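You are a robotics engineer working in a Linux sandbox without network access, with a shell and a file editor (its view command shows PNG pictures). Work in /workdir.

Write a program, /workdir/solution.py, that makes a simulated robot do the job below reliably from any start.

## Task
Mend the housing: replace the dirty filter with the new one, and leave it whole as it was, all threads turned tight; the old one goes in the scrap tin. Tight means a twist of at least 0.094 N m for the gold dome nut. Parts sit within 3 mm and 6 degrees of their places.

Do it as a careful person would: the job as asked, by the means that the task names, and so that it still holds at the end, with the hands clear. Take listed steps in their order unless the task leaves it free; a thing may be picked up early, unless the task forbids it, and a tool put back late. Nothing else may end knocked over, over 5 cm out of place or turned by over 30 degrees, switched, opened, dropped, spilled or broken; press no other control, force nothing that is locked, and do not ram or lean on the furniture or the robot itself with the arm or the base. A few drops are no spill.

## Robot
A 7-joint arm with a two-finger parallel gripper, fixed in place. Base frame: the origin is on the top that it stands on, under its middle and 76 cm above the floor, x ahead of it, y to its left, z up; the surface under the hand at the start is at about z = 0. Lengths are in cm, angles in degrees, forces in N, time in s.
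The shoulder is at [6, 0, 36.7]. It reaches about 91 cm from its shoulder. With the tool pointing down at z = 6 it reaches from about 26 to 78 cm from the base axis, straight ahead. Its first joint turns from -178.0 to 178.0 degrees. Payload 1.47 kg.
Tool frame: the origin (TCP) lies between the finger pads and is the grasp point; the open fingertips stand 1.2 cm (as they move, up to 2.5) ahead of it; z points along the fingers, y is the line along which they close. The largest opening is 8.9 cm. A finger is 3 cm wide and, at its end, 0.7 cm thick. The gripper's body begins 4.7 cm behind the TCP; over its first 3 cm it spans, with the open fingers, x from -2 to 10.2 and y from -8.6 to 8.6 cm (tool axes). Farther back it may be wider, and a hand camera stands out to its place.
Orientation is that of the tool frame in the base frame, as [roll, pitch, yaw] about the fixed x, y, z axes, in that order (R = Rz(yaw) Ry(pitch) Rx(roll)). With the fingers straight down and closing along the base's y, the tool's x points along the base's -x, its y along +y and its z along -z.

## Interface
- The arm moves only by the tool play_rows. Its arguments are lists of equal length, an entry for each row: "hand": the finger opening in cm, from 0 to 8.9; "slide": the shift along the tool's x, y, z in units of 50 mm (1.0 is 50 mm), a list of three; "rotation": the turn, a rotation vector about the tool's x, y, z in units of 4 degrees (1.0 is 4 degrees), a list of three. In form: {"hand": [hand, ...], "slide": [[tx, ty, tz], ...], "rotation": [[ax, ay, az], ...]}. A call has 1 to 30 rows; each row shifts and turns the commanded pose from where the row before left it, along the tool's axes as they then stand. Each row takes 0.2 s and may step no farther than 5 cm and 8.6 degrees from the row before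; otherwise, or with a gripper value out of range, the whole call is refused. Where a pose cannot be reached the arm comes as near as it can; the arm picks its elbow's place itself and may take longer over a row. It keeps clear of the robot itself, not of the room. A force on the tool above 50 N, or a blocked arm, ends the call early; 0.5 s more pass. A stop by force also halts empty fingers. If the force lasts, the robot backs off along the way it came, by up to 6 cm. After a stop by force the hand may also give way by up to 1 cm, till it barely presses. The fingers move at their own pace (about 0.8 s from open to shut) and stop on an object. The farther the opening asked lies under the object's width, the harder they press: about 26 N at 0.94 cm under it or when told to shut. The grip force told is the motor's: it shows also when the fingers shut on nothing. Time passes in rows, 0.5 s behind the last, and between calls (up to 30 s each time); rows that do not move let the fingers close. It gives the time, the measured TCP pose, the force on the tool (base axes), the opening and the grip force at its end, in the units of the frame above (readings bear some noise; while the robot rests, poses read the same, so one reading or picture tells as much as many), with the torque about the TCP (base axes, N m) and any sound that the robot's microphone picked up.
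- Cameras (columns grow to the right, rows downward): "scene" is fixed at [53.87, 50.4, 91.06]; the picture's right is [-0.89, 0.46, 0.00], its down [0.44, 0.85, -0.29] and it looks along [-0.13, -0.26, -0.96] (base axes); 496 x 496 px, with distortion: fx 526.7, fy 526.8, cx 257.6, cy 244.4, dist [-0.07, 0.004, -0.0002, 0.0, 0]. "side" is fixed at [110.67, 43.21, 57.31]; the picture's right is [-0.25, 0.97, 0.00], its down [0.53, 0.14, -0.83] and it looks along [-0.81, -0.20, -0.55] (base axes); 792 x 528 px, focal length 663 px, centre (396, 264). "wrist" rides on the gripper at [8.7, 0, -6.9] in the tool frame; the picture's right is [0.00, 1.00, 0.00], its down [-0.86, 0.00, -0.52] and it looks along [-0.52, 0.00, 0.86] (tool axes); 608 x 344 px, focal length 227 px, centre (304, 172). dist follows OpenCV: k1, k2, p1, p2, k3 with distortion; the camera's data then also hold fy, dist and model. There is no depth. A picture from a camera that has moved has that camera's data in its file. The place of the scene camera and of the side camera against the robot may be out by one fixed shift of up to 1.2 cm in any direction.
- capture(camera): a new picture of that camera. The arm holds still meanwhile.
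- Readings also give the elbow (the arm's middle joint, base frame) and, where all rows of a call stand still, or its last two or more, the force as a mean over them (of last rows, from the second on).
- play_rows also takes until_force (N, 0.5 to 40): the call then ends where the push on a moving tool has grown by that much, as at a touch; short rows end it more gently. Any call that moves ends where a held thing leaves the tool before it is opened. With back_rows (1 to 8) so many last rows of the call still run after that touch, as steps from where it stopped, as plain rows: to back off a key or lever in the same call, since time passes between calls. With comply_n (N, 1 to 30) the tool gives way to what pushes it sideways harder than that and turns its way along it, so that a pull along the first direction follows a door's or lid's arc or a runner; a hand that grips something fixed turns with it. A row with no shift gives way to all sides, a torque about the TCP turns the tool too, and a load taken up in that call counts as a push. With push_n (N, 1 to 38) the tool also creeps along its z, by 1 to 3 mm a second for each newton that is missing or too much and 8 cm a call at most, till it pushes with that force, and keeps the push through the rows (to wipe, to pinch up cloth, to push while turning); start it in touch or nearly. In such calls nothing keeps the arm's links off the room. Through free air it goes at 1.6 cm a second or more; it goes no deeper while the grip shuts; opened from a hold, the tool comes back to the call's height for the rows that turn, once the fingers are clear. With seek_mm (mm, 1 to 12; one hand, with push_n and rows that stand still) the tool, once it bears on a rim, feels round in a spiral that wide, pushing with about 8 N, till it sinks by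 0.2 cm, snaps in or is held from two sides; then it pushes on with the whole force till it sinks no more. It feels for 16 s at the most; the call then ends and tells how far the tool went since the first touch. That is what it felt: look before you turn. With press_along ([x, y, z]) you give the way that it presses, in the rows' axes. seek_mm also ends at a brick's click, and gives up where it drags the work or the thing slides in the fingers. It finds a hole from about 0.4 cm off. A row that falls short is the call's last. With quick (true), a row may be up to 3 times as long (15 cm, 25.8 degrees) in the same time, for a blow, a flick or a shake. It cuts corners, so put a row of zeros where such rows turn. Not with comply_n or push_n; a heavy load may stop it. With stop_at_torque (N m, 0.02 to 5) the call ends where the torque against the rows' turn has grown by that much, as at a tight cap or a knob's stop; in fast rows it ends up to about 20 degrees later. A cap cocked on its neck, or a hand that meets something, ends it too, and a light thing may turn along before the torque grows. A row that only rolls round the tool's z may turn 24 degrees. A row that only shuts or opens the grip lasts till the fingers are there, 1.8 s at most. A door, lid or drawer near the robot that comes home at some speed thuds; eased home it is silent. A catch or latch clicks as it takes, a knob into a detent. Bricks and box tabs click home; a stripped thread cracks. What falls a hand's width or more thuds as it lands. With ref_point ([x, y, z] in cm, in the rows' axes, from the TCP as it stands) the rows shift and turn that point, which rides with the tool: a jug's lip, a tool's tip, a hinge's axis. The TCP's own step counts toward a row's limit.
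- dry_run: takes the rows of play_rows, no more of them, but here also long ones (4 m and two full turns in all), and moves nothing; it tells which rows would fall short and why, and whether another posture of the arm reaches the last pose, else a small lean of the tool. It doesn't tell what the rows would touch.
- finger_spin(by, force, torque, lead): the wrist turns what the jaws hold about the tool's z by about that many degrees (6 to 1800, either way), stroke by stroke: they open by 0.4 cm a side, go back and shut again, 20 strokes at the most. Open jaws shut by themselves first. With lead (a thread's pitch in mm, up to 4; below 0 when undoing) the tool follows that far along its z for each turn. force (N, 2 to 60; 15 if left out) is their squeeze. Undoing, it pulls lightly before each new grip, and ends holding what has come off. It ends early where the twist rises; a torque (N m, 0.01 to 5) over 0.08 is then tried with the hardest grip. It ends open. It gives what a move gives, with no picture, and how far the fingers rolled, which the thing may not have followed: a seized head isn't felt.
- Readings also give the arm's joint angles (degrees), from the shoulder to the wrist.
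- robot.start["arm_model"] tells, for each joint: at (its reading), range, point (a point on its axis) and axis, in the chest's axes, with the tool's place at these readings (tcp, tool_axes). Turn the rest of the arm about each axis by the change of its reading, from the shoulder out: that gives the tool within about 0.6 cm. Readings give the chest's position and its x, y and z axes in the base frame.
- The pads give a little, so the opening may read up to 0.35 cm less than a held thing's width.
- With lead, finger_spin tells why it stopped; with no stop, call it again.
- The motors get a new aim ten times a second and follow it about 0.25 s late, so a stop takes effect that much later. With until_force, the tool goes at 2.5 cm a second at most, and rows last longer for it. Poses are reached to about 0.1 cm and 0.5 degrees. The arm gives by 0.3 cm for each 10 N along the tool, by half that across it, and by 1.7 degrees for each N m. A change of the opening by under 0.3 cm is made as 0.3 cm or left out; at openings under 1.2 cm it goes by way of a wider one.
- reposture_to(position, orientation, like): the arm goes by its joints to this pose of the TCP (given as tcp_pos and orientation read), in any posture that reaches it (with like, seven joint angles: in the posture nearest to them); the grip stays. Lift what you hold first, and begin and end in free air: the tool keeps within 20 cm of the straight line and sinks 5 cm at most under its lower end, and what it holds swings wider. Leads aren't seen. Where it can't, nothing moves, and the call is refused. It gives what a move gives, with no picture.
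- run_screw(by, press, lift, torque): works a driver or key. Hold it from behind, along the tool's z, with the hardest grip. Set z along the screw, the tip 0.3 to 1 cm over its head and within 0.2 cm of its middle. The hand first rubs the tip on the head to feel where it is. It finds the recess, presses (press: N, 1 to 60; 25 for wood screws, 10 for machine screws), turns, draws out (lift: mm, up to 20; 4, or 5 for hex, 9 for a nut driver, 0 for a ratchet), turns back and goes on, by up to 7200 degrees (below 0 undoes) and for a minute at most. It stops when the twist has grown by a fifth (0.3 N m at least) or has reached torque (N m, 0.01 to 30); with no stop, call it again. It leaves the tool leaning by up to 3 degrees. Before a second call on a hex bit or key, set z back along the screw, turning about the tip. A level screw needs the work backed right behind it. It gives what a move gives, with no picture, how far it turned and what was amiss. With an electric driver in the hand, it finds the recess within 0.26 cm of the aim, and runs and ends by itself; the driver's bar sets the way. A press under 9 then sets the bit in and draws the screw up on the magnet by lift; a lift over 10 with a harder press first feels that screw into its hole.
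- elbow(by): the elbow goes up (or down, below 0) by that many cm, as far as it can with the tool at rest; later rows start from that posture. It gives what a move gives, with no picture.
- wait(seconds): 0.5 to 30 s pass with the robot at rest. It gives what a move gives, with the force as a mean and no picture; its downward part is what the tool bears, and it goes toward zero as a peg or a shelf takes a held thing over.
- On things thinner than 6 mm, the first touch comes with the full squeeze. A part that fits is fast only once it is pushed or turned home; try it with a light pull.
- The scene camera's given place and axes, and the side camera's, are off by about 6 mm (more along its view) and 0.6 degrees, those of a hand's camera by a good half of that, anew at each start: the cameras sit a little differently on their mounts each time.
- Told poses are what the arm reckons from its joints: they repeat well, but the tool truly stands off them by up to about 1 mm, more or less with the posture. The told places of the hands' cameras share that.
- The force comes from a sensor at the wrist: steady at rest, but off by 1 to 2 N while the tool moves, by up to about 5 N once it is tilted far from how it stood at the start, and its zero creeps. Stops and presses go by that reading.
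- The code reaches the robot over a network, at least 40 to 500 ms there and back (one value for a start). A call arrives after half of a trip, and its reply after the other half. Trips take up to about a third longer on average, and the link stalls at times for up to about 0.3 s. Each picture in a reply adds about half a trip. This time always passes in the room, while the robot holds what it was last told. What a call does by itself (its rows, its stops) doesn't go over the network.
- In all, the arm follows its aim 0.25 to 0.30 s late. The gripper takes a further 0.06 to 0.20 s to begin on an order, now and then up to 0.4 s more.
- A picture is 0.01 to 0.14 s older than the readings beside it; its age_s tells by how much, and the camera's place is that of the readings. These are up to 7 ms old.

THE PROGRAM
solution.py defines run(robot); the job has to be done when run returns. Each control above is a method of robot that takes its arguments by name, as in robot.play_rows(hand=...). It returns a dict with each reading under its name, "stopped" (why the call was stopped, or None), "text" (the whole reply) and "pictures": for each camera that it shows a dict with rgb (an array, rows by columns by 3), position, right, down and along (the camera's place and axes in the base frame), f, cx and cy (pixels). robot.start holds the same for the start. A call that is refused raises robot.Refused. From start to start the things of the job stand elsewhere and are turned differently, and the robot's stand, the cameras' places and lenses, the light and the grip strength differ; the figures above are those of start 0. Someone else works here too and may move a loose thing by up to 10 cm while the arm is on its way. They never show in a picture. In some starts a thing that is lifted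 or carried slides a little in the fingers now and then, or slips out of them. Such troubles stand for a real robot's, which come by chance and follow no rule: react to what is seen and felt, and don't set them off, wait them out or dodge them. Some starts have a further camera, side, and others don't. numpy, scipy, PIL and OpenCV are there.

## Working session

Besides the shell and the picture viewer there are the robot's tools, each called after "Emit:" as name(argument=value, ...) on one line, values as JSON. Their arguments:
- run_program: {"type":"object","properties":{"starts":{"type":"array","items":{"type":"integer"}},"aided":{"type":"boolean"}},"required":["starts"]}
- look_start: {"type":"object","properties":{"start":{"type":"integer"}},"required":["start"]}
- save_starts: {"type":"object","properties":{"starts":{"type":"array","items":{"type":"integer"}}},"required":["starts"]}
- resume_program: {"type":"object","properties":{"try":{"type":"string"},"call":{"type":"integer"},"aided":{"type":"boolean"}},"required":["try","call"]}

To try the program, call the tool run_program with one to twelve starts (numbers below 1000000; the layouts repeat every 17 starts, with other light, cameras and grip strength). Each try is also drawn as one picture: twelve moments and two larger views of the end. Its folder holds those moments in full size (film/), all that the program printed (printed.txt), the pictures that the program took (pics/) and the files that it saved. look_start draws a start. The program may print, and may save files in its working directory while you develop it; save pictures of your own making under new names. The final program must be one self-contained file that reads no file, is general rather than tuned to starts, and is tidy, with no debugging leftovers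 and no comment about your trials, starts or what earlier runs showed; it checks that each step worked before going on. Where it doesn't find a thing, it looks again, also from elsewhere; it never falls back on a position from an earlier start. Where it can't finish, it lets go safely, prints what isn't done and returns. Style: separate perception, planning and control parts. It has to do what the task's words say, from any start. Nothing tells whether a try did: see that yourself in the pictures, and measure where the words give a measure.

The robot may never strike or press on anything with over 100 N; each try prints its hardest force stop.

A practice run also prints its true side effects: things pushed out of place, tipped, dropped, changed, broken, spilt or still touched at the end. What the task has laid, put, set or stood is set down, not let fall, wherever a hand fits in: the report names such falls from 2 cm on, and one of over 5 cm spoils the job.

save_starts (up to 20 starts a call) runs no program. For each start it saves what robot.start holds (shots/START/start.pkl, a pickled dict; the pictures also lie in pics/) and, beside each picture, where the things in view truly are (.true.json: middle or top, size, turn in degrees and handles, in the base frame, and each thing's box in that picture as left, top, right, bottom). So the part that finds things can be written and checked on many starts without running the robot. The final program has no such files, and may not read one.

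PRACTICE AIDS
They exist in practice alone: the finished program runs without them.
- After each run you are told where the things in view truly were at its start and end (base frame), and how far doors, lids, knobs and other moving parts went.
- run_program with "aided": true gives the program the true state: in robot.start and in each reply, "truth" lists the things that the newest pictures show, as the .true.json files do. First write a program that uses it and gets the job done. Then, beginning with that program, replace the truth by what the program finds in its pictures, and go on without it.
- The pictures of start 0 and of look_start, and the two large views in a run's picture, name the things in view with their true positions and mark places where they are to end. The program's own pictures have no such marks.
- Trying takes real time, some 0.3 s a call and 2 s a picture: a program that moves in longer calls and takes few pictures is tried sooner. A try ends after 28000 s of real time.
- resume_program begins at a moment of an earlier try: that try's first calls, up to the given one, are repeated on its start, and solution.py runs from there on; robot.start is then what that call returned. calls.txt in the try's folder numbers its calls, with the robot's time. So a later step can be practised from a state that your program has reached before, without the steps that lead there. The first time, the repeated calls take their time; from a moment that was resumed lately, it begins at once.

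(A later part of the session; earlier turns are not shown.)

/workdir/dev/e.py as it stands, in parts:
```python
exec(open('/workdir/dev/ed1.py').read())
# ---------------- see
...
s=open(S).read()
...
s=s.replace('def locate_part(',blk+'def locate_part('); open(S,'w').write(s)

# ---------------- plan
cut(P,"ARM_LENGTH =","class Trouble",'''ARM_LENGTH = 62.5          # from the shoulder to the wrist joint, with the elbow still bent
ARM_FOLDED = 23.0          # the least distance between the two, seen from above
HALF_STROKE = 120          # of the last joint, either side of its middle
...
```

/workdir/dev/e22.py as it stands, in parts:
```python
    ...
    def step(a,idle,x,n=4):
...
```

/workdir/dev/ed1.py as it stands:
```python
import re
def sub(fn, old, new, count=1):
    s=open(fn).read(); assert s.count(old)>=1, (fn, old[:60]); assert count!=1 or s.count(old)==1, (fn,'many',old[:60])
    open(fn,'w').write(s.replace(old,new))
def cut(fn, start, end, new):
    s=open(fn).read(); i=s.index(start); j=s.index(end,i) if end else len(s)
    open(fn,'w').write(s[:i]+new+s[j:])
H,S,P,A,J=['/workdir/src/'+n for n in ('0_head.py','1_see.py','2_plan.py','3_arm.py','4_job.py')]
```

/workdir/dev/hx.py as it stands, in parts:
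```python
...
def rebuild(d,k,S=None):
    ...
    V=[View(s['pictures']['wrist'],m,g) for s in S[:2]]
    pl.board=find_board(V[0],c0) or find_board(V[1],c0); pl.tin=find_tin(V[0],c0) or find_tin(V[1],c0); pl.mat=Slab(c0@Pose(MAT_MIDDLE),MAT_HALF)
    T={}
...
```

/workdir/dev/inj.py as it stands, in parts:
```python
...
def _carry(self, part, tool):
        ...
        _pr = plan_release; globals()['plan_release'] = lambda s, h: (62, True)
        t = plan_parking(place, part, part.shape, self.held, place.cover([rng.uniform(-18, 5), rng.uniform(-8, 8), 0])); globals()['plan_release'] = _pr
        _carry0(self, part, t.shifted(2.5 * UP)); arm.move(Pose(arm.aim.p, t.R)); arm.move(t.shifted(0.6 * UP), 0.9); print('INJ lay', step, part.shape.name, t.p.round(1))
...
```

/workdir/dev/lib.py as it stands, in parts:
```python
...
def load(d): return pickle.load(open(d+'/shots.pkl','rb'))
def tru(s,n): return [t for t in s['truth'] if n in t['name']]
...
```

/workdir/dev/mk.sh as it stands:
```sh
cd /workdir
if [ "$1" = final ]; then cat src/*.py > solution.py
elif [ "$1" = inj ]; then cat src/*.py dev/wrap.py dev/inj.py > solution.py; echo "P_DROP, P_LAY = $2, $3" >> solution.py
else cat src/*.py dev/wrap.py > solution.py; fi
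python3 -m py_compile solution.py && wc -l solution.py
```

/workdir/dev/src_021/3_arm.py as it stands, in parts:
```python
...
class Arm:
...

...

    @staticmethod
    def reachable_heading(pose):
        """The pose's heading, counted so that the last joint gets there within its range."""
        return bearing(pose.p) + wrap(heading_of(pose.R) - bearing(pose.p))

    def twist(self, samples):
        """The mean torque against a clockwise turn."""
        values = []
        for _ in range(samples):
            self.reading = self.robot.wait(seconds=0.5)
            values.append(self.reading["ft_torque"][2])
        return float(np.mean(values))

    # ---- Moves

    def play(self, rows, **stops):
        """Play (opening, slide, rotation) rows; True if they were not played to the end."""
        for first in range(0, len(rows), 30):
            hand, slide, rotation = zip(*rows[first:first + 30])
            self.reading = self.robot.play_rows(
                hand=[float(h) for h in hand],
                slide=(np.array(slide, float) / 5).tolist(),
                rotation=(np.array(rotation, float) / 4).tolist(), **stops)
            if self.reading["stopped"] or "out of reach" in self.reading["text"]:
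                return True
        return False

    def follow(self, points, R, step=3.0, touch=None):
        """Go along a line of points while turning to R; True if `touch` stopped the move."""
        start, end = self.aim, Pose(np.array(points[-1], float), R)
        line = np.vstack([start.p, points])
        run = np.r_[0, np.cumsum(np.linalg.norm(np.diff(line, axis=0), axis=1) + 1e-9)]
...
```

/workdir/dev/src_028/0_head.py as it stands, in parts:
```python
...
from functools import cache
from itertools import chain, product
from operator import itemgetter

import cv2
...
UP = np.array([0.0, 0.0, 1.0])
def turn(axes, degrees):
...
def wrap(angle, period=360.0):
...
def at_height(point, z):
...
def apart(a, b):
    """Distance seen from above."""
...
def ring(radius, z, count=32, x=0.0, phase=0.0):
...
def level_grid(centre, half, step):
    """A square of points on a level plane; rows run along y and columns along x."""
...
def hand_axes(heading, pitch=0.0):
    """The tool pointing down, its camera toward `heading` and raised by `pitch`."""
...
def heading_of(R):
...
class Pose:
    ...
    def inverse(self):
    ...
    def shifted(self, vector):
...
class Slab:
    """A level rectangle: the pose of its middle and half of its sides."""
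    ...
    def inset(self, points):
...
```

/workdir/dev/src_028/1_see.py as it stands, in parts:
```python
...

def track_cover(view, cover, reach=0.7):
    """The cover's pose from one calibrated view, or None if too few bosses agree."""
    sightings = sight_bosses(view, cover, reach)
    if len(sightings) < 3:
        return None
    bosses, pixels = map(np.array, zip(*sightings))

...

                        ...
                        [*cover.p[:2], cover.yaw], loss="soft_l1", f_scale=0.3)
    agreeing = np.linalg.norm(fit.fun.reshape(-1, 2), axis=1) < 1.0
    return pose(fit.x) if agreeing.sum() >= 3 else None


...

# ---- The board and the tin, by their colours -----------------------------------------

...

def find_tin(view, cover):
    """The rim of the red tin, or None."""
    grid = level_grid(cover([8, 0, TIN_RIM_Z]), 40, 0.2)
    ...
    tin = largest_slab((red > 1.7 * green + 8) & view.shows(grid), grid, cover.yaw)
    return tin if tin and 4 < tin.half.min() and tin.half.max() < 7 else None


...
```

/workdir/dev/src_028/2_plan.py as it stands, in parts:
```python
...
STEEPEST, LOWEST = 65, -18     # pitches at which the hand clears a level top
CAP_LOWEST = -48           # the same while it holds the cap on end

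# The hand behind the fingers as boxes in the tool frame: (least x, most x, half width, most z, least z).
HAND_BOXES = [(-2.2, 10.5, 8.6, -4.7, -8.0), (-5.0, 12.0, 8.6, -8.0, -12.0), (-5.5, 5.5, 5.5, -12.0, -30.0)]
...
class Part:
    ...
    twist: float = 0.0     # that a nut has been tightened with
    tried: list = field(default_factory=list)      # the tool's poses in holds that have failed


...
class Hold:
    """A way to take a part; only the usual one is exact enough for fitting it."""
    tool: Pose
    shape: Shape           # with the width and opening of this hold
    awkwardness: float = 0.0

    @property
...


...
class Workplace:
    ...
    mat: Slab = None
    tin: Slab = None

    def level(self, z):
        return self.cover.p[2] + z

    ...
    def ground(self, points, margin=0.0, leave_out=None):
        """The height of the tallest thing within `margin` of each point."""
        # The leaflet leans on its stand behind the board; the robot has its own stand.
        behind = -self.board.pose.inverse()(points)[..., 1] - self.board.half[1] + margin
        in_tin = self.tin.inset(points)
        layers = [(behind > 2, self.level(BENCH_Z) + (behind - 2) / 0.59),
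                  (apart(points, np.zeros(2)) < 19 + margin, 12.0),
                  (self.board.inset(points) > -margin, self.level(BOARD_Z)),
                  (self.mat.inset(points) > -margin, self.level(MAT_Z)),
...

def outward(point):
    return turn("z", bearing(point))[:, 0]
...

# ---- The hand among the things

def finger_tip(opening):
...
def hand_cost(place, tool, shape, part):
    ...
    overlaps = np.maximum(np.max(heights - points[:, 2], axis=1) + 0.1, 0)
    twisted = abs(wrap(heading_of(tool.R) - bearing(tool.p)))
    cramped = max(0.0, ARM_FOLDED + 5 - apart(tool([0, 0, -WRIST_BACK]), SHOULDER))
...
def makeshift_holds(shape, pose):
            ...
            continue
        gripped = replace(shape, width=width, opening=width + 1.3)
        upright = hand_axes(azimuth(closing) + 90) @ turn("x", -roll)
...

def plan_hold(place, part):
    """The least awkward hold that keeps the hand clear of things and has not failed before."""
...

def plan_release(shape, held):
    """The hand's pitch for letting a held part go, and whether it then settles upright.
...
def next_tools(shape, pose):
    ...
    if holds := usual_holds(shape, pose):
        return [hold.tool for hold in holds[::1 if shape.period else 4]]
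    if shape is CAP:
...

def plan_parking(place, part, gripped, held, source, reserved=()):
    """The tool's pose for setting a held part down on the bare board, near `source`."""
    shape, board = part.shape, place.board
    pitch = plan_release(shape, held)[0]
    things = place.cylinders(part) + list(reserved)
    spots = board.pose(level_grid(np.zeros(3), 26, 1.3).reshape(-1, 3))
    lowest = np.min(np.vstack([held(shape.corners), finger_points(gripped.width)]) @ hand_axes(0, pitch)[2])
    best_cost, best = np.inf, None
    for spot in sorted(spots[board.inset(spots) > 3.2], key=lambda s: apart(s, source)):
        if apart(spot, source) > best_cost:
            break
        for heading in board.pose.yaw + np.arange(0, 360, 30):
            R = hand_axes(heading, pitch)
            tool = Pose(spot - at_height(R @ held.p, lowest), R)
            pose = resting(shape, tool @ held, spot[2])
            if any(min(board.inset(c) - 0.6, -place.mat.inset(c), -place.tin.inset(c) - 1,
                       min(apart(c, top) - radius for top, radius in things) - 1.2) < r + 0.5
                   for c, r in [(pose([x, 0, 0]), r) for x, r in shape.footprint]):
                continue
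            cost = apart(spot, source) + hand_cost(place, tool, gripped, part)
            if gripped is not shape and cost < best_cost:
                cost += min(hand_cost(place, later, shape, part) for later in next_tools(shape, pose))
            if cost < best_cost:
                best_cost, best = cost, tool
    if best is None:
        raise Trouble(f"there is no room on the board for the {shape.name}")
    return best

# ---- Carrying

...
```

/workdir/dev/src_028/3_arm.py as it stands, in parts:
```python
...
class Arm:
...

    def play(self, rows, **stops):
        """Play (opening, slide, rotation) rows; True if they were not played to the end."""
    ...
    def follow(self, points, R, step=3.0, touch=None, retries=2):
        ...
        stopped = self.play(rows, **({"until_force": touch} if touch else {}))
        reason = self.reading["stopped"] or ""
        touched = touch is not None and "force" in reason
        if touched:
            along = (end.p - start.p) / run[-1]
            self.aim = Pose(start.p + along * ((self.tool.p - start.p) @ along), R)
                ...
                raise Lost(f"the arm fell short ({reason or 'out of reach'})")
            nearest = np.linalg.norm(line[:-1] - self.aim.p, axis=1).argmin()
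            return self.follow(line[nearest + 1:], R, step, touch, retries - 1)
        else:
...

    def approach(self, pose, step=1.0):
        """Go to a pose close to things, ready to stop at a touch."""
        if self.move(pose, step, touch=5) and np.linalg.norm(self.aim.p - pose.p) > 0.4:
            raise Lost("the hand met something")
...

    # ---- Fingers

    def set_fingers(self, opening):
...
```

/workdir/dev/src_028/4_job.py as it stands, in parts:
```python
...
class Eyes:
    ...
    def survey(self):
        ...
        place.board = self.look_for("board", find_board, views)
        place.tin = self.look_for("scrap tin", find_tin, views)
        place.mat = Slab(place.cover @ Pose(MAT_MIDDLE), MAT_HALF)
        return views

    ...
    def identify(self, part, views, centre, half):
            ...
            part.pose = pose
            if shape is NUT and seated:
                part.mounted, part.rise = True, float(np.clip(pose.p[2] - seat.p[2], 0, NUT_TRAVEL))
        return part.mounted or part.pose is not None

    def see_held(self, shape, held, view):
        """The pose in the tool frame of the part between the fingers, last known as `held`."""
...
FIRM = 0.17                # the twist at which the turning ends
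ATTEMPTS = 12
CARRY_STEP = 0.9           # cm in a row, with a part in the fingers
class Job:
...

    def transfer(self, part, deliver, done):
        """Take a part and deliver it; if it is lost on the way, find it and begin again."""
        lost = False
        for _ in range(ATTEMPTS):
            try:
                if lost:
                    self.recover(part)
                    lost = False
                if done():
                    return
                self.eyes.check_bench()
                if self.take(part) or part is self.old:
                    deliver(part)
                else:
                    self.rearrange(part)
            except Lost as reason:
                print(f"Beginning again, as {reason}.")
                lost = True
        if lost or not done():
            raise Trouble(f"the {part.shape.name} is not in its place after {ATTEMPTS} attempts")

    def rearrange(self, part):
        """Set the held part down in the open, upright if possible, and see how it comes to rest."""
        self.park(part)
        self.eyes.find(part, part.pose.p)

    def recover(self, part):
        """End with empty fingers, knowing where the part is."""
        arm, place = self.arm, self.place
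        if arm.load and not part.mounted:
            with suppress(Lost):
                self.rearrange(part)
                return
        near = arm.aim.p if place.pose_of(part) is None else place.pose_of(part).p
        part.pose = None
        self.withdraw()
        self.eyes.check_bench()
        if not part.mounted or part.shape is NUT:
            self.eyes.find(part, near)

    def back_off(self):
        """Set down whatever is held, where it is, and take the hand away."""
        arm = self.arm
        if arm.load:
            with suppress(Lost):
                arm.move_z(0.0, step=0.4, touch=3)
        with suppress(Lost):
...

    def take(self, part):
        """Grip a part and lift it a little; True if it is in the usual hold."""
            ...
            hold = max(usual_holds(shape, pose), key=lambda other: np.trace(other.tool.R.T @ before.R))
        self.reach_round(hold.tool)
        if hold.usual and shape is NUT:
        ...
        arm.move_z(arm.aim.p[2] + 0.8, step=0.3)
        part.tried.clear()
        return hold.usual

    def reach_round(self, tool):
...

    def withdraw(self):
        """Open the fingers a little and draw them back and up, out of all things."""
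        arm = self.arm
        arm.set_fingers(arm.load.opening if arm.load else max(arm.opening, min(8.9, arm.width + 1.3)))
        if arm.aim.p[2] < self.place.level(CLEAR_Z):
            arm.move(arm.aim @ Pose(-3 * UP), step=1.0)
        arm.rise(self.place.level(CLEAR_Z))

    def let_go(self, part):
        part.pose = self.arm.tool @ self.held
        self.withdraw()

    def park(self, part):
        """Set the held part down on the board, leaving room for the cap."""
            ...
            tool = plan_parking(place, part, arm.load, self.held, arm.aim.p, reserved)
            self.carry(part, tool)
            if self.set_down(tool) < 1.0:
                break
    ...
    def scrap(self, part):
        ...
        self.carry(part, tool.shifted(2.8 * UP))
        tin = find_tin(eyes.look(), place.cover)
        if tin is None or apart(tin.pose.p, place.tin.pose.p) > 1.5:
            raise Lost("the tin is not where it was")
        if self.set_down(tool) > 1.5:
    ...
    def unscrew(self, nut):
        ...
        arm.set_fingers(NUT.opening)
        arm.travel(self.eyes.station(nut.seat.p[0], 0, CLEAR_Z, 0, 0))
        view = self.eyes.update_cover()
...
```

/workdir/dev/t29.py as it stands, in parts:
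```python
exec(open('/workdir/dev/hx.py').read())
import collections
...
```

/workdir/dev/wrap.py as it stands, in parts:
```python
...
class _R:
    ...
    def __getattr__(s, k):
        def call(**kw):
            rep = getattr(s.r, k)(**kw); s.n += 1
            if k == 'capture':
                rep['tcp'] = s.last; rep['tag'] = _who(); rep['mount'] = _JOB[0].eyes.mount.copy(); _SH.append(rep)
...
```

```bash
cd /workdir && cat > dev/e2.py <<'EOF'
exec(open('/workdir/dev/ed1.py').read())
sub(H,"from itertools import chain, product\nfrom operator import itemgetter\n","from heapq import heappop, heappush\nfrom itertools import chain, islice, product\n")

# ---- perception
sub(S,'''def track_cover(view, cover, reach=0.7):
    """The cover's pose from one calibrated view, or None if too few bosses agree."""
    sightings = sight_bosses(view, cover, reach)
    if len(sightings) < 3:
        return None''','''def track_cover(view, cover, reach):
    """The cover's pose from one calibrated view, or None if too few bosses agree."""
    sightings = sight_bosses(view, cover, reach)
    if len(sightings) < 2:
        return None''')
sub(S,'''    agreeing = np.linalg.norm(fit.fun.reshape(-1, 2), axis=1) < 1.0
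    return pose(fit.x) if agreeing.sum() >= 3 else None''','''    agreeing = np.linalg.norm(fit.fun.reshape(-1, 2), axis=1) < 1.0
    unmoved = apart(pose(fit.x)(BOSSES), cover(BOSSES)).max() < 0.5
    return pose(fit.x) if agreeing.sum() >= (2 if unmoved else 3) else None''')
sub(S,"# ---- The board and the tin, by their colours -----------------------------------------","# ---- The board, the tin and the leaflet, by their colours ----------------------------")
sub(S,'''def find_tin(view, cover):
    """The rim of the red tin, or None."""''','''def find_tin(view, cover, least=4.0):
    """The rim of the red tin, or None; `least` is smaller where the hand hides some of it."""''')
sub(S,"tin and 4 < tin.half.min()","tin and least < tin.half.min()")
open(S,'a').write('''

def find_leaflet(view, board):
    """The white leaflet's lower edge behind the board, as a pose with its x along it."""
    along = np.linspace([-12, 0, 0], [14, 0, 0], 53)
    light = view.rgb.min(2)

    def edge(gap, angle):
        return board.pose @ Pose(np.array([0, -board.half[1] - gap, BENCH_Z - BOARD_Z + 0.1]), turn("z", angle))

    def contrast(line):
        inside, outside = view.sample(line([along + [0, y, 0] for y in (-0.15, 0.15)]), light)
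        return np.mean((inside - outside) / (inside + outside + 20))

    best = max((edge(gap, angle) for gap in np.arange(1.2, 5, 0.05) for angle in np.arange(-3, 3.1, 0.5)),
               key=contrast)
    return best if contrast(best) > 0.06 else edge(2.0, 0)
''')

# ---- planning
sub(P,'''    """A way to take a part; only the usual one is exact enough for fitting it."""
    tool: Pose
    shape: Shape           # with the width and opening of this hold
    awkwardness: float = 0.0
''','''    """A way to get hold of a part; only the usual one is exact enough for fitting it."""
    tool: Pose
    shape: Shape           # with the width and opening of this hold
    awkwardness: float = 0.0
    drag: np.ndarray = None        # if it is not gripped, but dragged this far under a fingertip
''')
sub(P,"      # the tool's poses in holds that have failed","      # (its place, the tool's pose) of failed holds")
sub(P,"    tin: Slab = None\n","    tin: Slab = None\n    leaflet: Pose = None\n")
sub(P,'''        # The leaflet leans on its stand behind the board; the robot has its own stand.
        behind = -self.board.pose.inverse()(points)[..., 1] - self.board.half[1] + margin
        in_tin = self.tin.inset(points)
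        layers = [(behind > 2, self.level(BENCH_Z) + (behind - 2) / 0.59),
                  (apart(points, np.zeros(2)) < 19 + margin, 12.0),
''','''        behind = margin - self.leaflet.inverse()(points)[..., 1]
        in_tin = self.tin.inset(points)
        layers = [(behind > 0, self.level(BENCH_Z) + behind / 0.59),      # the leaflet leans back
                  (apart(points, np.zeros(2)) < 19 + margin, 12.0),       # the robot's stand
''')
sub(P,'''# ---- The hand among the things
''','''def poses_along(start, heading, points, R, step, swing_step):
    """Poses from `start`, wound to `heading`, along a line of points, turning evenly to R."""
    line = np.vstack([start.p, points])
    run = np.r_[0, np.cumsum(np.linalg.norm(np.diff(line, axis=0), axis=1) + 1e-9)]
    headings = np.array([heading, wound_heading(Pose(line[-1], R))])
    leans = np.array([Rotation.from_matrix(hand_axes(h).T @ axes).as_rotvec(degrees=True)
                      for h, axes in zip(headings, (start.R, R))])
    swing = abs(headings[1] - headings[0]) + np.linalg.norm(leans[1] - leans[0])
    count = int(np.ceil(max(run[-1] / step, swing / swing_step)))
    poses = []
    for share in np.arange(1, count + 1) / count:
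        mix = np.array([1 - share, share])
        lean = Rotation.from_rotvec(mix @ leans, degrees=True).as_matrix()
        poses.append(Pose(np.array([np.interp(share * run[-1], run, column) for column in line.T]),
                          hand_axes(mix @ headings) @ lean))
    return poses


def cheapest_first(candidates, full_cost):
    """Yield (least cost, candidate)s' candidates by their full cost, working out no more than needed."""
    heap = []
    for index, (least, candidate) in enumerate(sorted(candidates, key=lambda entry: entry[0])):
        while heap and heap[0][0] <= least:
            yield heappop(heap)[2]
        if (cost := least + full_cost(candidate)) < np.inf:
            heappush(heap, (cost, index, candidate))
    while heap:
        yield heappop(heap)[2]


# ---- The hand among the things
'''.replace('''def cheapest_first(candidates, full_cost):
    """Yield (least cost, candidate)s' candidates by their full cost, working out no more than needed."""''','''def cheapest_first(candidates, further_cost):
    """From (first cost, candidate) pairs, yield the candidates in the order of their whole cost."""''').replace("full_cost(","further_cost("))
sub(P,'''def outward(point):''','''def wound_heading(tool):
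    """The tool's heading, within half a turn of that."""
    return bearing(tool.p) + wrap(heading_of(tool.R) - bearing(tool.p))


def outward(point):''')
sub(P,"twisted = abs(wrap(heading_of(tool.R) - bearing(tool.p)))","twisted = abs(wound_heading(tool) - bearing(tool.p))")
sub(P,"gripped = replace(shape, width=width, opening=width + 1.3)","gripped = replace(shape, width=width, opening=width + (1.0 if shape is NUT else 1.3))")
cut(P,"def plan_hold(","def plan_release(",'''def dragging_holds(place, part):
    """Ways to put one fingertip on a part that lies in a tight corner, and drag it out."""
    holds, pose, heights = [], part.pose, part.pose(part.shape.corners)[:, 2]
    wide = replace(part.shape, width=7.0, opening=7.0)
    for heading in range(0, 360, 15):
        way = turn("z", heading)[:, 0]
        if np.any(place.ground(pose.p + np.outer([1, 1.5, 2, DRAG], way), 0.6, part) > heights.min() + 0.4):
            continue
        for flip, side, behind, aside in product((90, -90), (1, -1), (0.9, 0.5, 0.1), (0, 0.8, -0.8)):
            R, tip = hand_axes(heading + flip), at_height(pose.p - behind * way, heights.max() - 0.3)
            tool = Pose(tip - R @ [aside, side * (wide.width / 2 + 0.35), finger_tip(wide.width)], R)
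            holds.append(Hold(tool, wide, 90 - 15 * behind + 4 * abs(aside), DRAG * way))
    return holds


def plan_holds(place, part):
    """Holds, the best first: least awkward, clear of other things, and unlike those that failed."""
    pose = place.pose_of(part)
    holds = usual_holds(part.shape, pose)
    if part.mounted:
        return iter(holds)
    failures = [tool for point, tool in part.tried if apart(point, pose.p) < 0.6]

    def cost(hold):
        tool = hold.tool
        total = hand_cost(place, tool, hold.shape, part) + 40 * sum(
            np.linalg.norm(tool.p - other.p) < 1.5 and np.trace(tool.R.T @ other.R) > 2.8 for other in failures)
        if hold.drag is not None:
            return total + hand_cost(place, tool.shifted(hold.drag), hold.shape, part) - min(40 * len(failures), 0)
        if hold.usual:      # it begins with a close look
            sight = np.linspace(pose.p, tool(HAND_CAMERA - 4 * UP), 30)
            total += 20 * np.any(place.ground(sight, 0.3, part) > sight[:, 2])
        return total + 20 * len(failures)

    holds += makeshift_holds(part.shape, pose) + (dragging_holds(place, part) if part.shape is NUT else [])
    return cheapest_first([(hold.awkwardness, hold) for hold in holds], cost)


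'''.replace(" - min(40 * len(failures), 0)",""))
sub(P,"CAP_LOWEST = -48           # the same while it holds the cap on end\n","CAP_LOWEST = -48           # the same while it holds the cap on end\nDRAG = 2.6                 # how far a part is dragged out of a corner\n")
cut(P,"def plan_parking(","# ---- Carrying",'''def plan_parking(place, part, gripped, held, source, reserved=()):
    """The tool's poses for setting a held part down on the bare board near `source`, the best first."""
    shape, board = part.shape, place.board
    pitch = plan_release(shape, held)[0]
    tops, radii = map(np.array, zip(*place.cylinders(part), *reserved))
    spots = board.pose(level_grid(np.zeros(3), 26, 1.3).reshape(-1, 3))
    lowest = np.min(np.vstack([held(shape.corners), finger_points(gripped.width)]) @ hand_axes(0, pitch)[2])

    def cost(tool):
        pose = resting(shape, tool @ held, board.pose.p[2])
        for x, radius in shape.footprint:
            point = pose([x, 0, 0])
            if min(board.inset(point) - 0.6, -place.mat.inset(point), -place.tin.inset(point) - 1,
                   np.min(apart(point, tops) - radii) - 1.2) < radius + 0.5:
                return np.inf
        total = hand_cost(place, tool, gripped, part)
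        if gripped is not shape:
            total += min(hand_cost(place, later, shape, part) for later in next_tools(shape, pose))
        return total

    axes = [hand_axes(board.pose.yaw + heading, pitch) for heading in range(0, 360, 30)]
    return cheapest_first([(apart(spot, source), Pose(spot - at_height(R @ held.p, lowest), R))
                           for spot in spots[board.inset(spots) > 3.2] for R in axes], cost)


''')
sub(P,"holds[::1 if shape.period else 4]","holds[::1 if shape.period else 6]")

# ---- arm
cut(A,"    def play(self, rows, **stops):","        reason = self.reading",'''    @staticmethod
    def arguments(rows):
        hand, slide, rotation = (np.array(column, float) for column in zip(*rows))
        return {"hand": hand.tolist(), "slide": (slide / 5).tolist(), "rotation": (rotation / 4).tolist()}

    def rows_through(self, poses):
        steps = [a.inverse() @ b for a, b in zip([self.aim] + poses, poses)]
        return [(self.opening, step.p, Rotation.from_matrix(step.R).as_rotvec(degrees=True)) for step in steps]

    def reaches(self, *stations):
        """Whether the arm could go through these poses in turn; nothing moves."""
        poses, start, heading = [], self.aim, self.heading
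        for end in stations:
            poses += poses_along(start, heading, [end.p], end.R, 15, 40)
            start, heading = end, wound_heading(end)
        return "fall short" not in self.robot.dry_run(**self.arguments(self.rows_through(poses)[:30]))["text"]

    def play(self, rows, **stops):
        """Play (opening, slide, rotation) rows; True if they were not played to the end."""
        for first in range(0, len(rows), 30):
            self.reading = self.robot.play_rows(**self.arguments(rows[first:first + 30]), **stops)
            if self.reading["stopped"] or "out of reach" in self.reading["text"]:
                return True
        return False

    def follow(self, points, R, step=3.0, touch=None, retries=2):
        """Go along a line of points while turning to R; True if `touch` stopped the move."""
        start, end = self.aim, Pose(np.array(points[-1], float), R)
        rows = self.rows_through(poses_along(start, self.heading, points, R, step, 4.0 if self.load else 7.5))
        stopped = self.play(rows, **({"until_force": touch} if touch else {}))
''')
sub(A,"along = (end.p - start.p) / run[-1]","along = (end.p - start.p) / (np.linalg.norm(end.p - start.p) + 1e-9)")
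sub(A,'''            nearest = np.linalg.norm(line[:-1] - self.aim.p, axis=1).argmin()
            return self.follow(line[nearest + 1:], R, step, touch, retries - 1)''','''            passed = np.linalg.norm(np.vstack([start.p, points])[:-1] - self.aim.p, axis=1).argmin()
            return self.follow(points[passed:], R, step, touch, retries - 1)''')
sub(A,'''    def approach(self, pose, step=1.0):
        """Go to a pose close to things, ready to stop at a touch."""
        if self.move(pose, step, touch=5) and np.linalg.norm(self.aim.p - pose.p) > 0.4:''','''    def approach(self, pose, step=1.0, leeway=0.0):
        """Go to a pose close to things; a touch is in order only within `leeway` of it."""
        if self.move(pose, step, touch=5) and np.linalg.norm(self.aim.p - pose.p) >= leeway:''')
sub(A,'''    # ---- Fingers
''','''    def wipe(self, way):
        """Go sideways, pressing down lightly."""
        self.play([(self.opening, way @ self.aim.R / 12, (0, 0, 0))] * 12, push_n=2.5)
        self.aim = self.tool

    # ---- Fingers
''')

# ---- job
sub(J,'''        place.tin = self.look_for("scrap tin", find_tin, views)
''','''        place.tin = self.look_for("scrap tin", find_tin, views)
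        place.leaflet = find_leaflet(views[1], place.board)
''')
sub(J,'''            if shape is NUT and seated:
                part.mounted, part.rise = True, float(np.clip(pose.p[2] - seat.p[2], 0, NUT_TRAVEL))
''','''            if shape is NUT and seated:
                part.mounted, part.rise = True, float(np.clip(pose.p[2] - seat.p[2], 0, NUT_TRAVEL))
            elif shape is CAP and seated:
                part.mounted = pose.tilt < 5 and pose.p[2] < seat.p[2] + 0.25
''')
cut(J,"    def transfer(self","    def back_off(",'''    def transfer(self, part, deliver, done):
        """Take a part and deliver it; if it is lost on the way, find it and begin again."""
        lost = False
        for _ in range(ATTEMPTS):
            try:
                if lost:
                    self.recover(part)
                    lost = False
                if done():
                    return
                self.eyes.check_bench()
                hold = self.choose_hold(part)
                if hold.drag is not None:
                    self.drag_out(part, hold)
                    continue
                self.take(part, hold)
                if hold.usual or part is self.old:
                    deliver(part)
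                else:
                    self.rearrange(part)
            except Lost as reason:
                print(f"Beginning again, as {reason}.")
                lost = True
        if lost or not done():
            raise Trouble(f"the {part.shape.name} is not in its place after {ATTEMPTS} attempts")

    def rearrange(self, part):
        """Set the held part down in the open, upright if possible, and see how it comes to rest."""
        self.park(part)
        self.eyes.find(part, part.pose.p)

    def recover(self, part):
        """End with empty fingers, knowing where the part is."""
        arm, place = self.arm, self.place
        if arm.load and not part.mounted:
            with suppress(Lost):
                self.rearrange(part)
                return
        near = arm.aim.p if place.pose_of(part) is None else place.pose_of(part).p
        part.pose = None
        self.withdraw()
        self.eyes.check_bench()
        if not part.mounted or part.shape is NUT:
            self.eyes.find(part, near)

''')
cut(J,"    def take(self, part):","        self.reach_round(hold.tool)",'''    def way_to(self, tool):
        """A pose high over things, and one 4 cm before the tool's pose."""
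        before = tool @ Pose(-4 * UP)
        height = max(self.place.level(CLEAR_Z + 0.1 * (180 - before.tilt)), before.p[2] + 1)
        return Pose(at_height(before.p, height), before.R), before

    def choose_hold(self, part):
        for hold in islice(plan_holds(self.place, part), 60):
            if hold.usual or self.arm.reaches(*self.way_to(hold.tool), hold.tool):
                return hold
        raise Trouble(f"the {part.shape.name} lies out of reach")

    def come_near(self, part, hold):
        over, before = self.way_to(hold.tool)
        self.arm.set_fingers(hold.shape.opening)
        self.arm.travel(over)
        if not part.mounted:
            part.tried.append((part.pose.p, hold.tool))
            self.arm.approach(before)

    def drag_out(self, part, hold):
        """Drag a part out of a corner with one fingertip, and see where it comes to rest."""
        self.come_near(part, hold)
        self.arm.settle(self.arm.aim)
        self.arm.approach(hold.tool.shifted(-0.5 * UP), step=0.4, leeway=1.4)
        self.arm.wipe(hold.drag)
        self.withdraw()
        self.eyes.find(part, part.pose.p + hold.drag)

    def take(self, part, hold):
        """Grip a part and lift it a little."""
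        arm, place, eyes, shape = self.arm, self.place, self.eyes, part.shape
        if part.mounted and shape is NUT:
            return self.unscrew(part)
        self.come_near(part, hold)
        if part.mounted:
            eyes.update_cover()
        elif hold.usual:
            part.pose = eyes.see(shape, part.pose, eyes.look())
        pose = place.pose_of(part)
        if hold.usual:
            hold = max(usual_holds(shape, pose), key=lambda other: np.trace(other.tool.R.T @ arm.aim.R))
''')
sub(J,'''        part.tried.clear()
        return hold.usual
''','''        part.tried.clear()
''')
sub(J,'''        arm = self.arm
        arm.settle(tool @ Pose(-3 * UP))
        arm.approach(tool, step=0.5)
''','''        self.arm.settle(tool @ Pose(-4 * UP))
        self.arm.approach(tool, step=0.5, leeway=0.4)
''')
cut(J,"    def withdraw(self):","    def let_go(",'''    def withdraw(self):
        """Open the fingers a little and draw them back and up, out of all things."""
        arm = self.arm
        if arm.opening < arm.width - 0.3 or arm.load:
            arm.set_fingers(arm.load.opening if arm.load else min(8.9, arm.width + 1.3))
        if arm.aim.p[2] < self.place.level(CLEAR_Z):
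            with suppress(Lost):        # where the arm cannot go back, it goes straight up
                arm.move(arm.aim @ Pose(-3 * UP), step=1.0)
        arm.rise(self.place.level(CLEAR_Z))

''')
cut(J,"    def park(self, part):","            self.carry(part, tool)\n            if self.set_down",'''    def choose_parking(self, part, reserved):
        arm = self.arm
        for tool in islice(plan_parking(self.place, part, arm.load, self.held, arm.aim.p, reserved), 100):
            level = Pose(tool.p + 3 * UP, hand_axes(heading_of(tool.R)))
            if tool.tilt > 174 or arm.reaches(level, Pose(level.p, tool.R), tool, *self.way_to(tool)[::-1]):
                return tool
        raise Trouble(f"there is no room on the board for the {part.shape.name}")

    def park(self, part):
        """Set the held part down on the board, leaving room for the cap."""
        place, arm, reserved = self.place, self.arm, []
        if self.cap.mounted:
            spots = plan_parking(place, self.cap, CAP, Pose(CAP.hang * UP, hand_axes(0)), place.cover.p)
            reserved = [(point, 1.8) for spot in islice(spots, 1) for point in spot(ring(3.0, 0, 8))]
        for _ in range(3):
            tool = self.choose_parking(part, reserved)
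''')
sub(J,'''        tin = find_tin(eyes.look(), place.cover)
        if tin is None or apart(tin.pose.p, place.tin.pose.p) > 1.5:
''','''        seen = find_tin(eyes.look(), place.cover, 2.0)      # its far side shows
        if seen is None or apart(*(tin.pose([tin.half[0], 0, 0]) for tin in (seen, place.tin))) > 1.8:
''')
sub(J,"arm.travel(self.eyes.station(nut.seat.p[0], 0, CLEAR_Z, 0, 0))","arm.travel(self.eyes.station(max(nut.seat.p[0], -1.5), 0, CLEAR_Z, 0, 0))")
sub(J,"ATTEMPTS = 12","ATTEMPTS = 14")
I='/workdir/dev/inj.py'
sub(I,"t = plan_parking(place, part, part.shape, self.held, place.cover([rng.uniform(-18, 5), rng.uniform(-8, 8), 0]));","t = next(plan_parking(place, part, part.shape, self.held, place.cover([rng.uniform(-18, 5), rng.uniform(-8, 8), 0])));")
sub('/workdir/dev/hx.py',"pl.mat=Slab(","pl.leaflet=find_leaflet(V[1],pl.board); pl.mat=Slab(")
sub('/workdir/dev/wrap.py',"            if k == 'capture':","            if k == 'dry_run': _say(s.n, 'dry', rep['text'][:90])\n            elif k == 'capture':")
EOF
python3 dev/e2.py && sh dev/mk.sh && python3 dev/unused.py && cat > dev/t30.py <<'EOF'
exec(open('/workdir/dev/hx.py').read())
for d in sorted(glob.glob('runs/02[89]_start*')):
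    job,S,V=rebuild(d,7); pl=job.place; t=[t for s in S for t in tru(s,'leaflet')][0]
    out=[]
    for v in (V(0),V(1)):
        l=find_leaflet(v,pl.board); c=np.array(t['centre']); foot=c[1]+t['size'][1]/2+(l.p[0]-c[0])*np.tan(np.radians(wrap(t['yaw'],180)))
        out.append(f"err {l.p[1]-foot:+.2f} yaw {l.yaw:+.1f}")
    print(d[-3:],t['yaw'],t['size'][1],out, 'board edge %.2f'%pl.board.pose([0,-pl.board.half[1],0])[1])
EOF
python3 dev/t30.py
```

```text
1834 solution.py
unused ['_']
undefined set()
long [444, 1160, 1361, 1434, 1749]
162 -179.0 19.3 ['err -0.25 yaw +0.5', 'err -0.30 yaw +0.5'] board edge 8.36
163 179.0 19.3 ['err -0.08 yaw -0.5', 'err -0.08 yaw -0.5'] board edge -6.47
164 -180.0 19.3 ['err -0.24 yaw +0.5', 'err -0.19 yaw +0.5'] board edge 8.36
165 179.0 19.3 ['err -0.04 yaw -1.0', 'err -0.09 yaw -1.0'] board edge 18.44
166 -179.0 19.3 ['err -0.15 yaw +1.0', 'err -0.20 yaw +1.0'] board edge 8.45
167 -179.0 19.3 ['err -0.27 yaw +1.5', 'err -0.32 yaw +1.5'] board edge 8.36
168 179.0 19.3 ['err -0.22 yaw -0.5', 'err -0.22 yaw -0.5'] board edge 8.45
169 180.0 19.3 ['err +0.06 yaw -0.0', 'err +0.11 yaw -0.0'] board edge 8.56
170 180.0 19.3 ['err -0.05 yaw -0.0', 'err -0.10 yaw -0.0'] board edge 8.50
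171 180.0 19.3 ['err +0.02 yaw +0.0', 'err -0.03 yaw +0.0'] board edge 8.52
172 179.0 19.3 ['err -0.09 yaw -1.0', 'err -0.14 yaw -1.0'] board edge 8.52
173 180.0 19.3 ['err -0.01 yaw +0.0', 'err -0.01 yaw +0.0'] board edge 8.49
174 180.0 19.3 ['err -0.30 yaw -0.0', 'err -0.25 yaw -0.0'] board edge 8.40
175 180.0 19.3 ['err -0.01 yaw +0.0', 'err -0.06 yaw +0.0'] board edge 8.54
176 180.0 19.3 ['err +0.15 yaw -0.0', 'err +0.05 yaw -0.0'] board edge 8.55
177 179.0 19.3 ['err -0.06 yaw +0.0', 'err -0.01 yaw -0.5'] board edge 8.43
178 180.0 19.3 ['err +0.00 yaw -0.5', 'err -0.05 yaw -0.0'] board edge 8.50
179 -179.0 19.3 ['err -0.22 yaw +0.5', 'err -0.27 yaw +0.5'] board edge 8.44
180 179.0 19.3 ['err -0.18 yaw -0.5', 'err -0.18 yaw -0.5'] board edge -6.61
181 -180.0 19.3 ['err -0.33 yaw -0.0', 'err -0.33 yaw -0.0'] board edge 8.42
```

```bash
cd /workdir && sed -i 's/BENCH_Z - BOARD_Z + 0.1/BENCH_Z - BOARD_Z + 0.3/' src/1_see.py && cat > dev/drill.py <<'EOF'

# ---- development drill: drop one part again and again ----
def _drill(robot):
    job = Job(robot); arm, place = job.arm, job.place
    rng = np.random.default_rng(int(robot.start['pictures']['wrist']['rgb'].sum()))
    job.survey(); first, second = job.nuts
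    if MODE == 'nut': part = second if rng.random() < 0.75 else first
    else:
        job.remove(first); job.remove(second); part = job.cap
        if MODE != 'cap': job.remove(job.cap); part = job.old
        if MODE == 'new': job.discard(); part = job.new
    for cycle in range(CYCLES):
        st = {'dropped': False, 'ok': False}
        def deliver(part):
            if st['dropped']:
                job.park(part); st['ok'] = True; return
            st['dropped'] = True
            r = rng.uniform(*RADII); a = rng.uniform(0, 360)
            spot = place.cover(part.seat.p + r * turn('z', a)[:, 0])
            if place.cover.inverse()(spot)[1] > 5: spot = place.cover(place.cover.inverse()(spot) * [1, -1, 1])
            route = plan_route(place, part, job.held, arm.aim.p, spot)
            arm.rise(route[0, 2], CARRY_STEP); arm.follow(route, hand_axes(bearing(spot) + rng.uniform(-60, 60)), 1.8)
            arm.set_fingers(part.shape.opening); _say('INJ', cycle)
            arm.set_fingers(max(0, part.shape.width - 1.3)); arm.load = None
            t = [t for t in job.robot_truth(part)]
            print(f"#{cycle} call {robot.n} drop from", place.cover.inverse()(route[-1]).round(1), '->', t)
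            raise Lost('-')
        job.transfer(part, deliver, lambda: st['ok'])
def _truth(self, part):
    T = self.arm.robot.capture(camera='scene').get('truth') or []
    name = {'nut': 'gold dome nut', 'cap': 'housing cap'}.get(part.shape.name, part.shape.name)
    return [f"{self.place.cover.inverse()(t['centre']).round(1)} t{t['tilt']}" for t in T if name in t['name'] and not (name[0] == 'g' and abs(t['centre'][2] - 8.2) < 0.15)]
Job.robot_truth = _truth
_choose0 = Job.choose_hold
def _choose(self, part):
    h = _choose0(self, part)
    if not h.usual:
        hd = heading_of(h.tool.R); e = Rotation.from_matrix(hand_axes(hd).T @ h.tool.R).as_euler('XYZ', degrees=True)
        print(f"   {'drag' if h.drag is not None else 'hold'} {part.shape.name} at {self.place.cover.inverse()(part.pose.p).round(1)} t{part.pose.tilt:.0f} awk{h.awkwardness:.0f} c{hand_cost(self.place, h.tool, h.shape, part):.0f} w{h.shape.width} h{wrap(hd):.0f} r{e[0]:.0f} p{e[1]:.0f}", '' if h.drag is None else h.drag.round(1)[:2])
    return h
Job.choose_hold = _choose
def _run0(robot):
    try: _drill(robot); print('drill done')
    except (Trouble, Lost) as e: print('FAILED', e)
EOF
cat > dev/mk.sh <<'EOF'
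cd /workdir
if [ "$1" = final ]; then cat src/*.py > solution.py
elif [ "$1" = inj ]; then cat src/*.py dev/wrap.py dev/inj.py > solution.py; echo "P_DROP, P_LAY = $2, $3" >> solution.py
elif [ "$1" = drill ]; then cat src/*.py dev/wrap.py dev/drill.py > solution.py; echo "MODE, CYCLES, RADII = '$2', $3, ($4, $5)" >> solution.py
else cat src/*.py dev/wrap.py > solution.py; fi
python3 -m py_compile solution.py && wc -l solution.py
EOF
python3 - <<'EOF'
exec(open('/workdir/dev/ed1.py').read())
sub('/workdir/dev/wrap.py',"            elif k == 'capture':","            elif k == 'capture' and kw['camera'] != 'wrist': pass\n            elif k == 'capture':")
EOF
sh dev/mk.sh drill nut 5 0.7 3.0
```

```text
1880 solution.py
```

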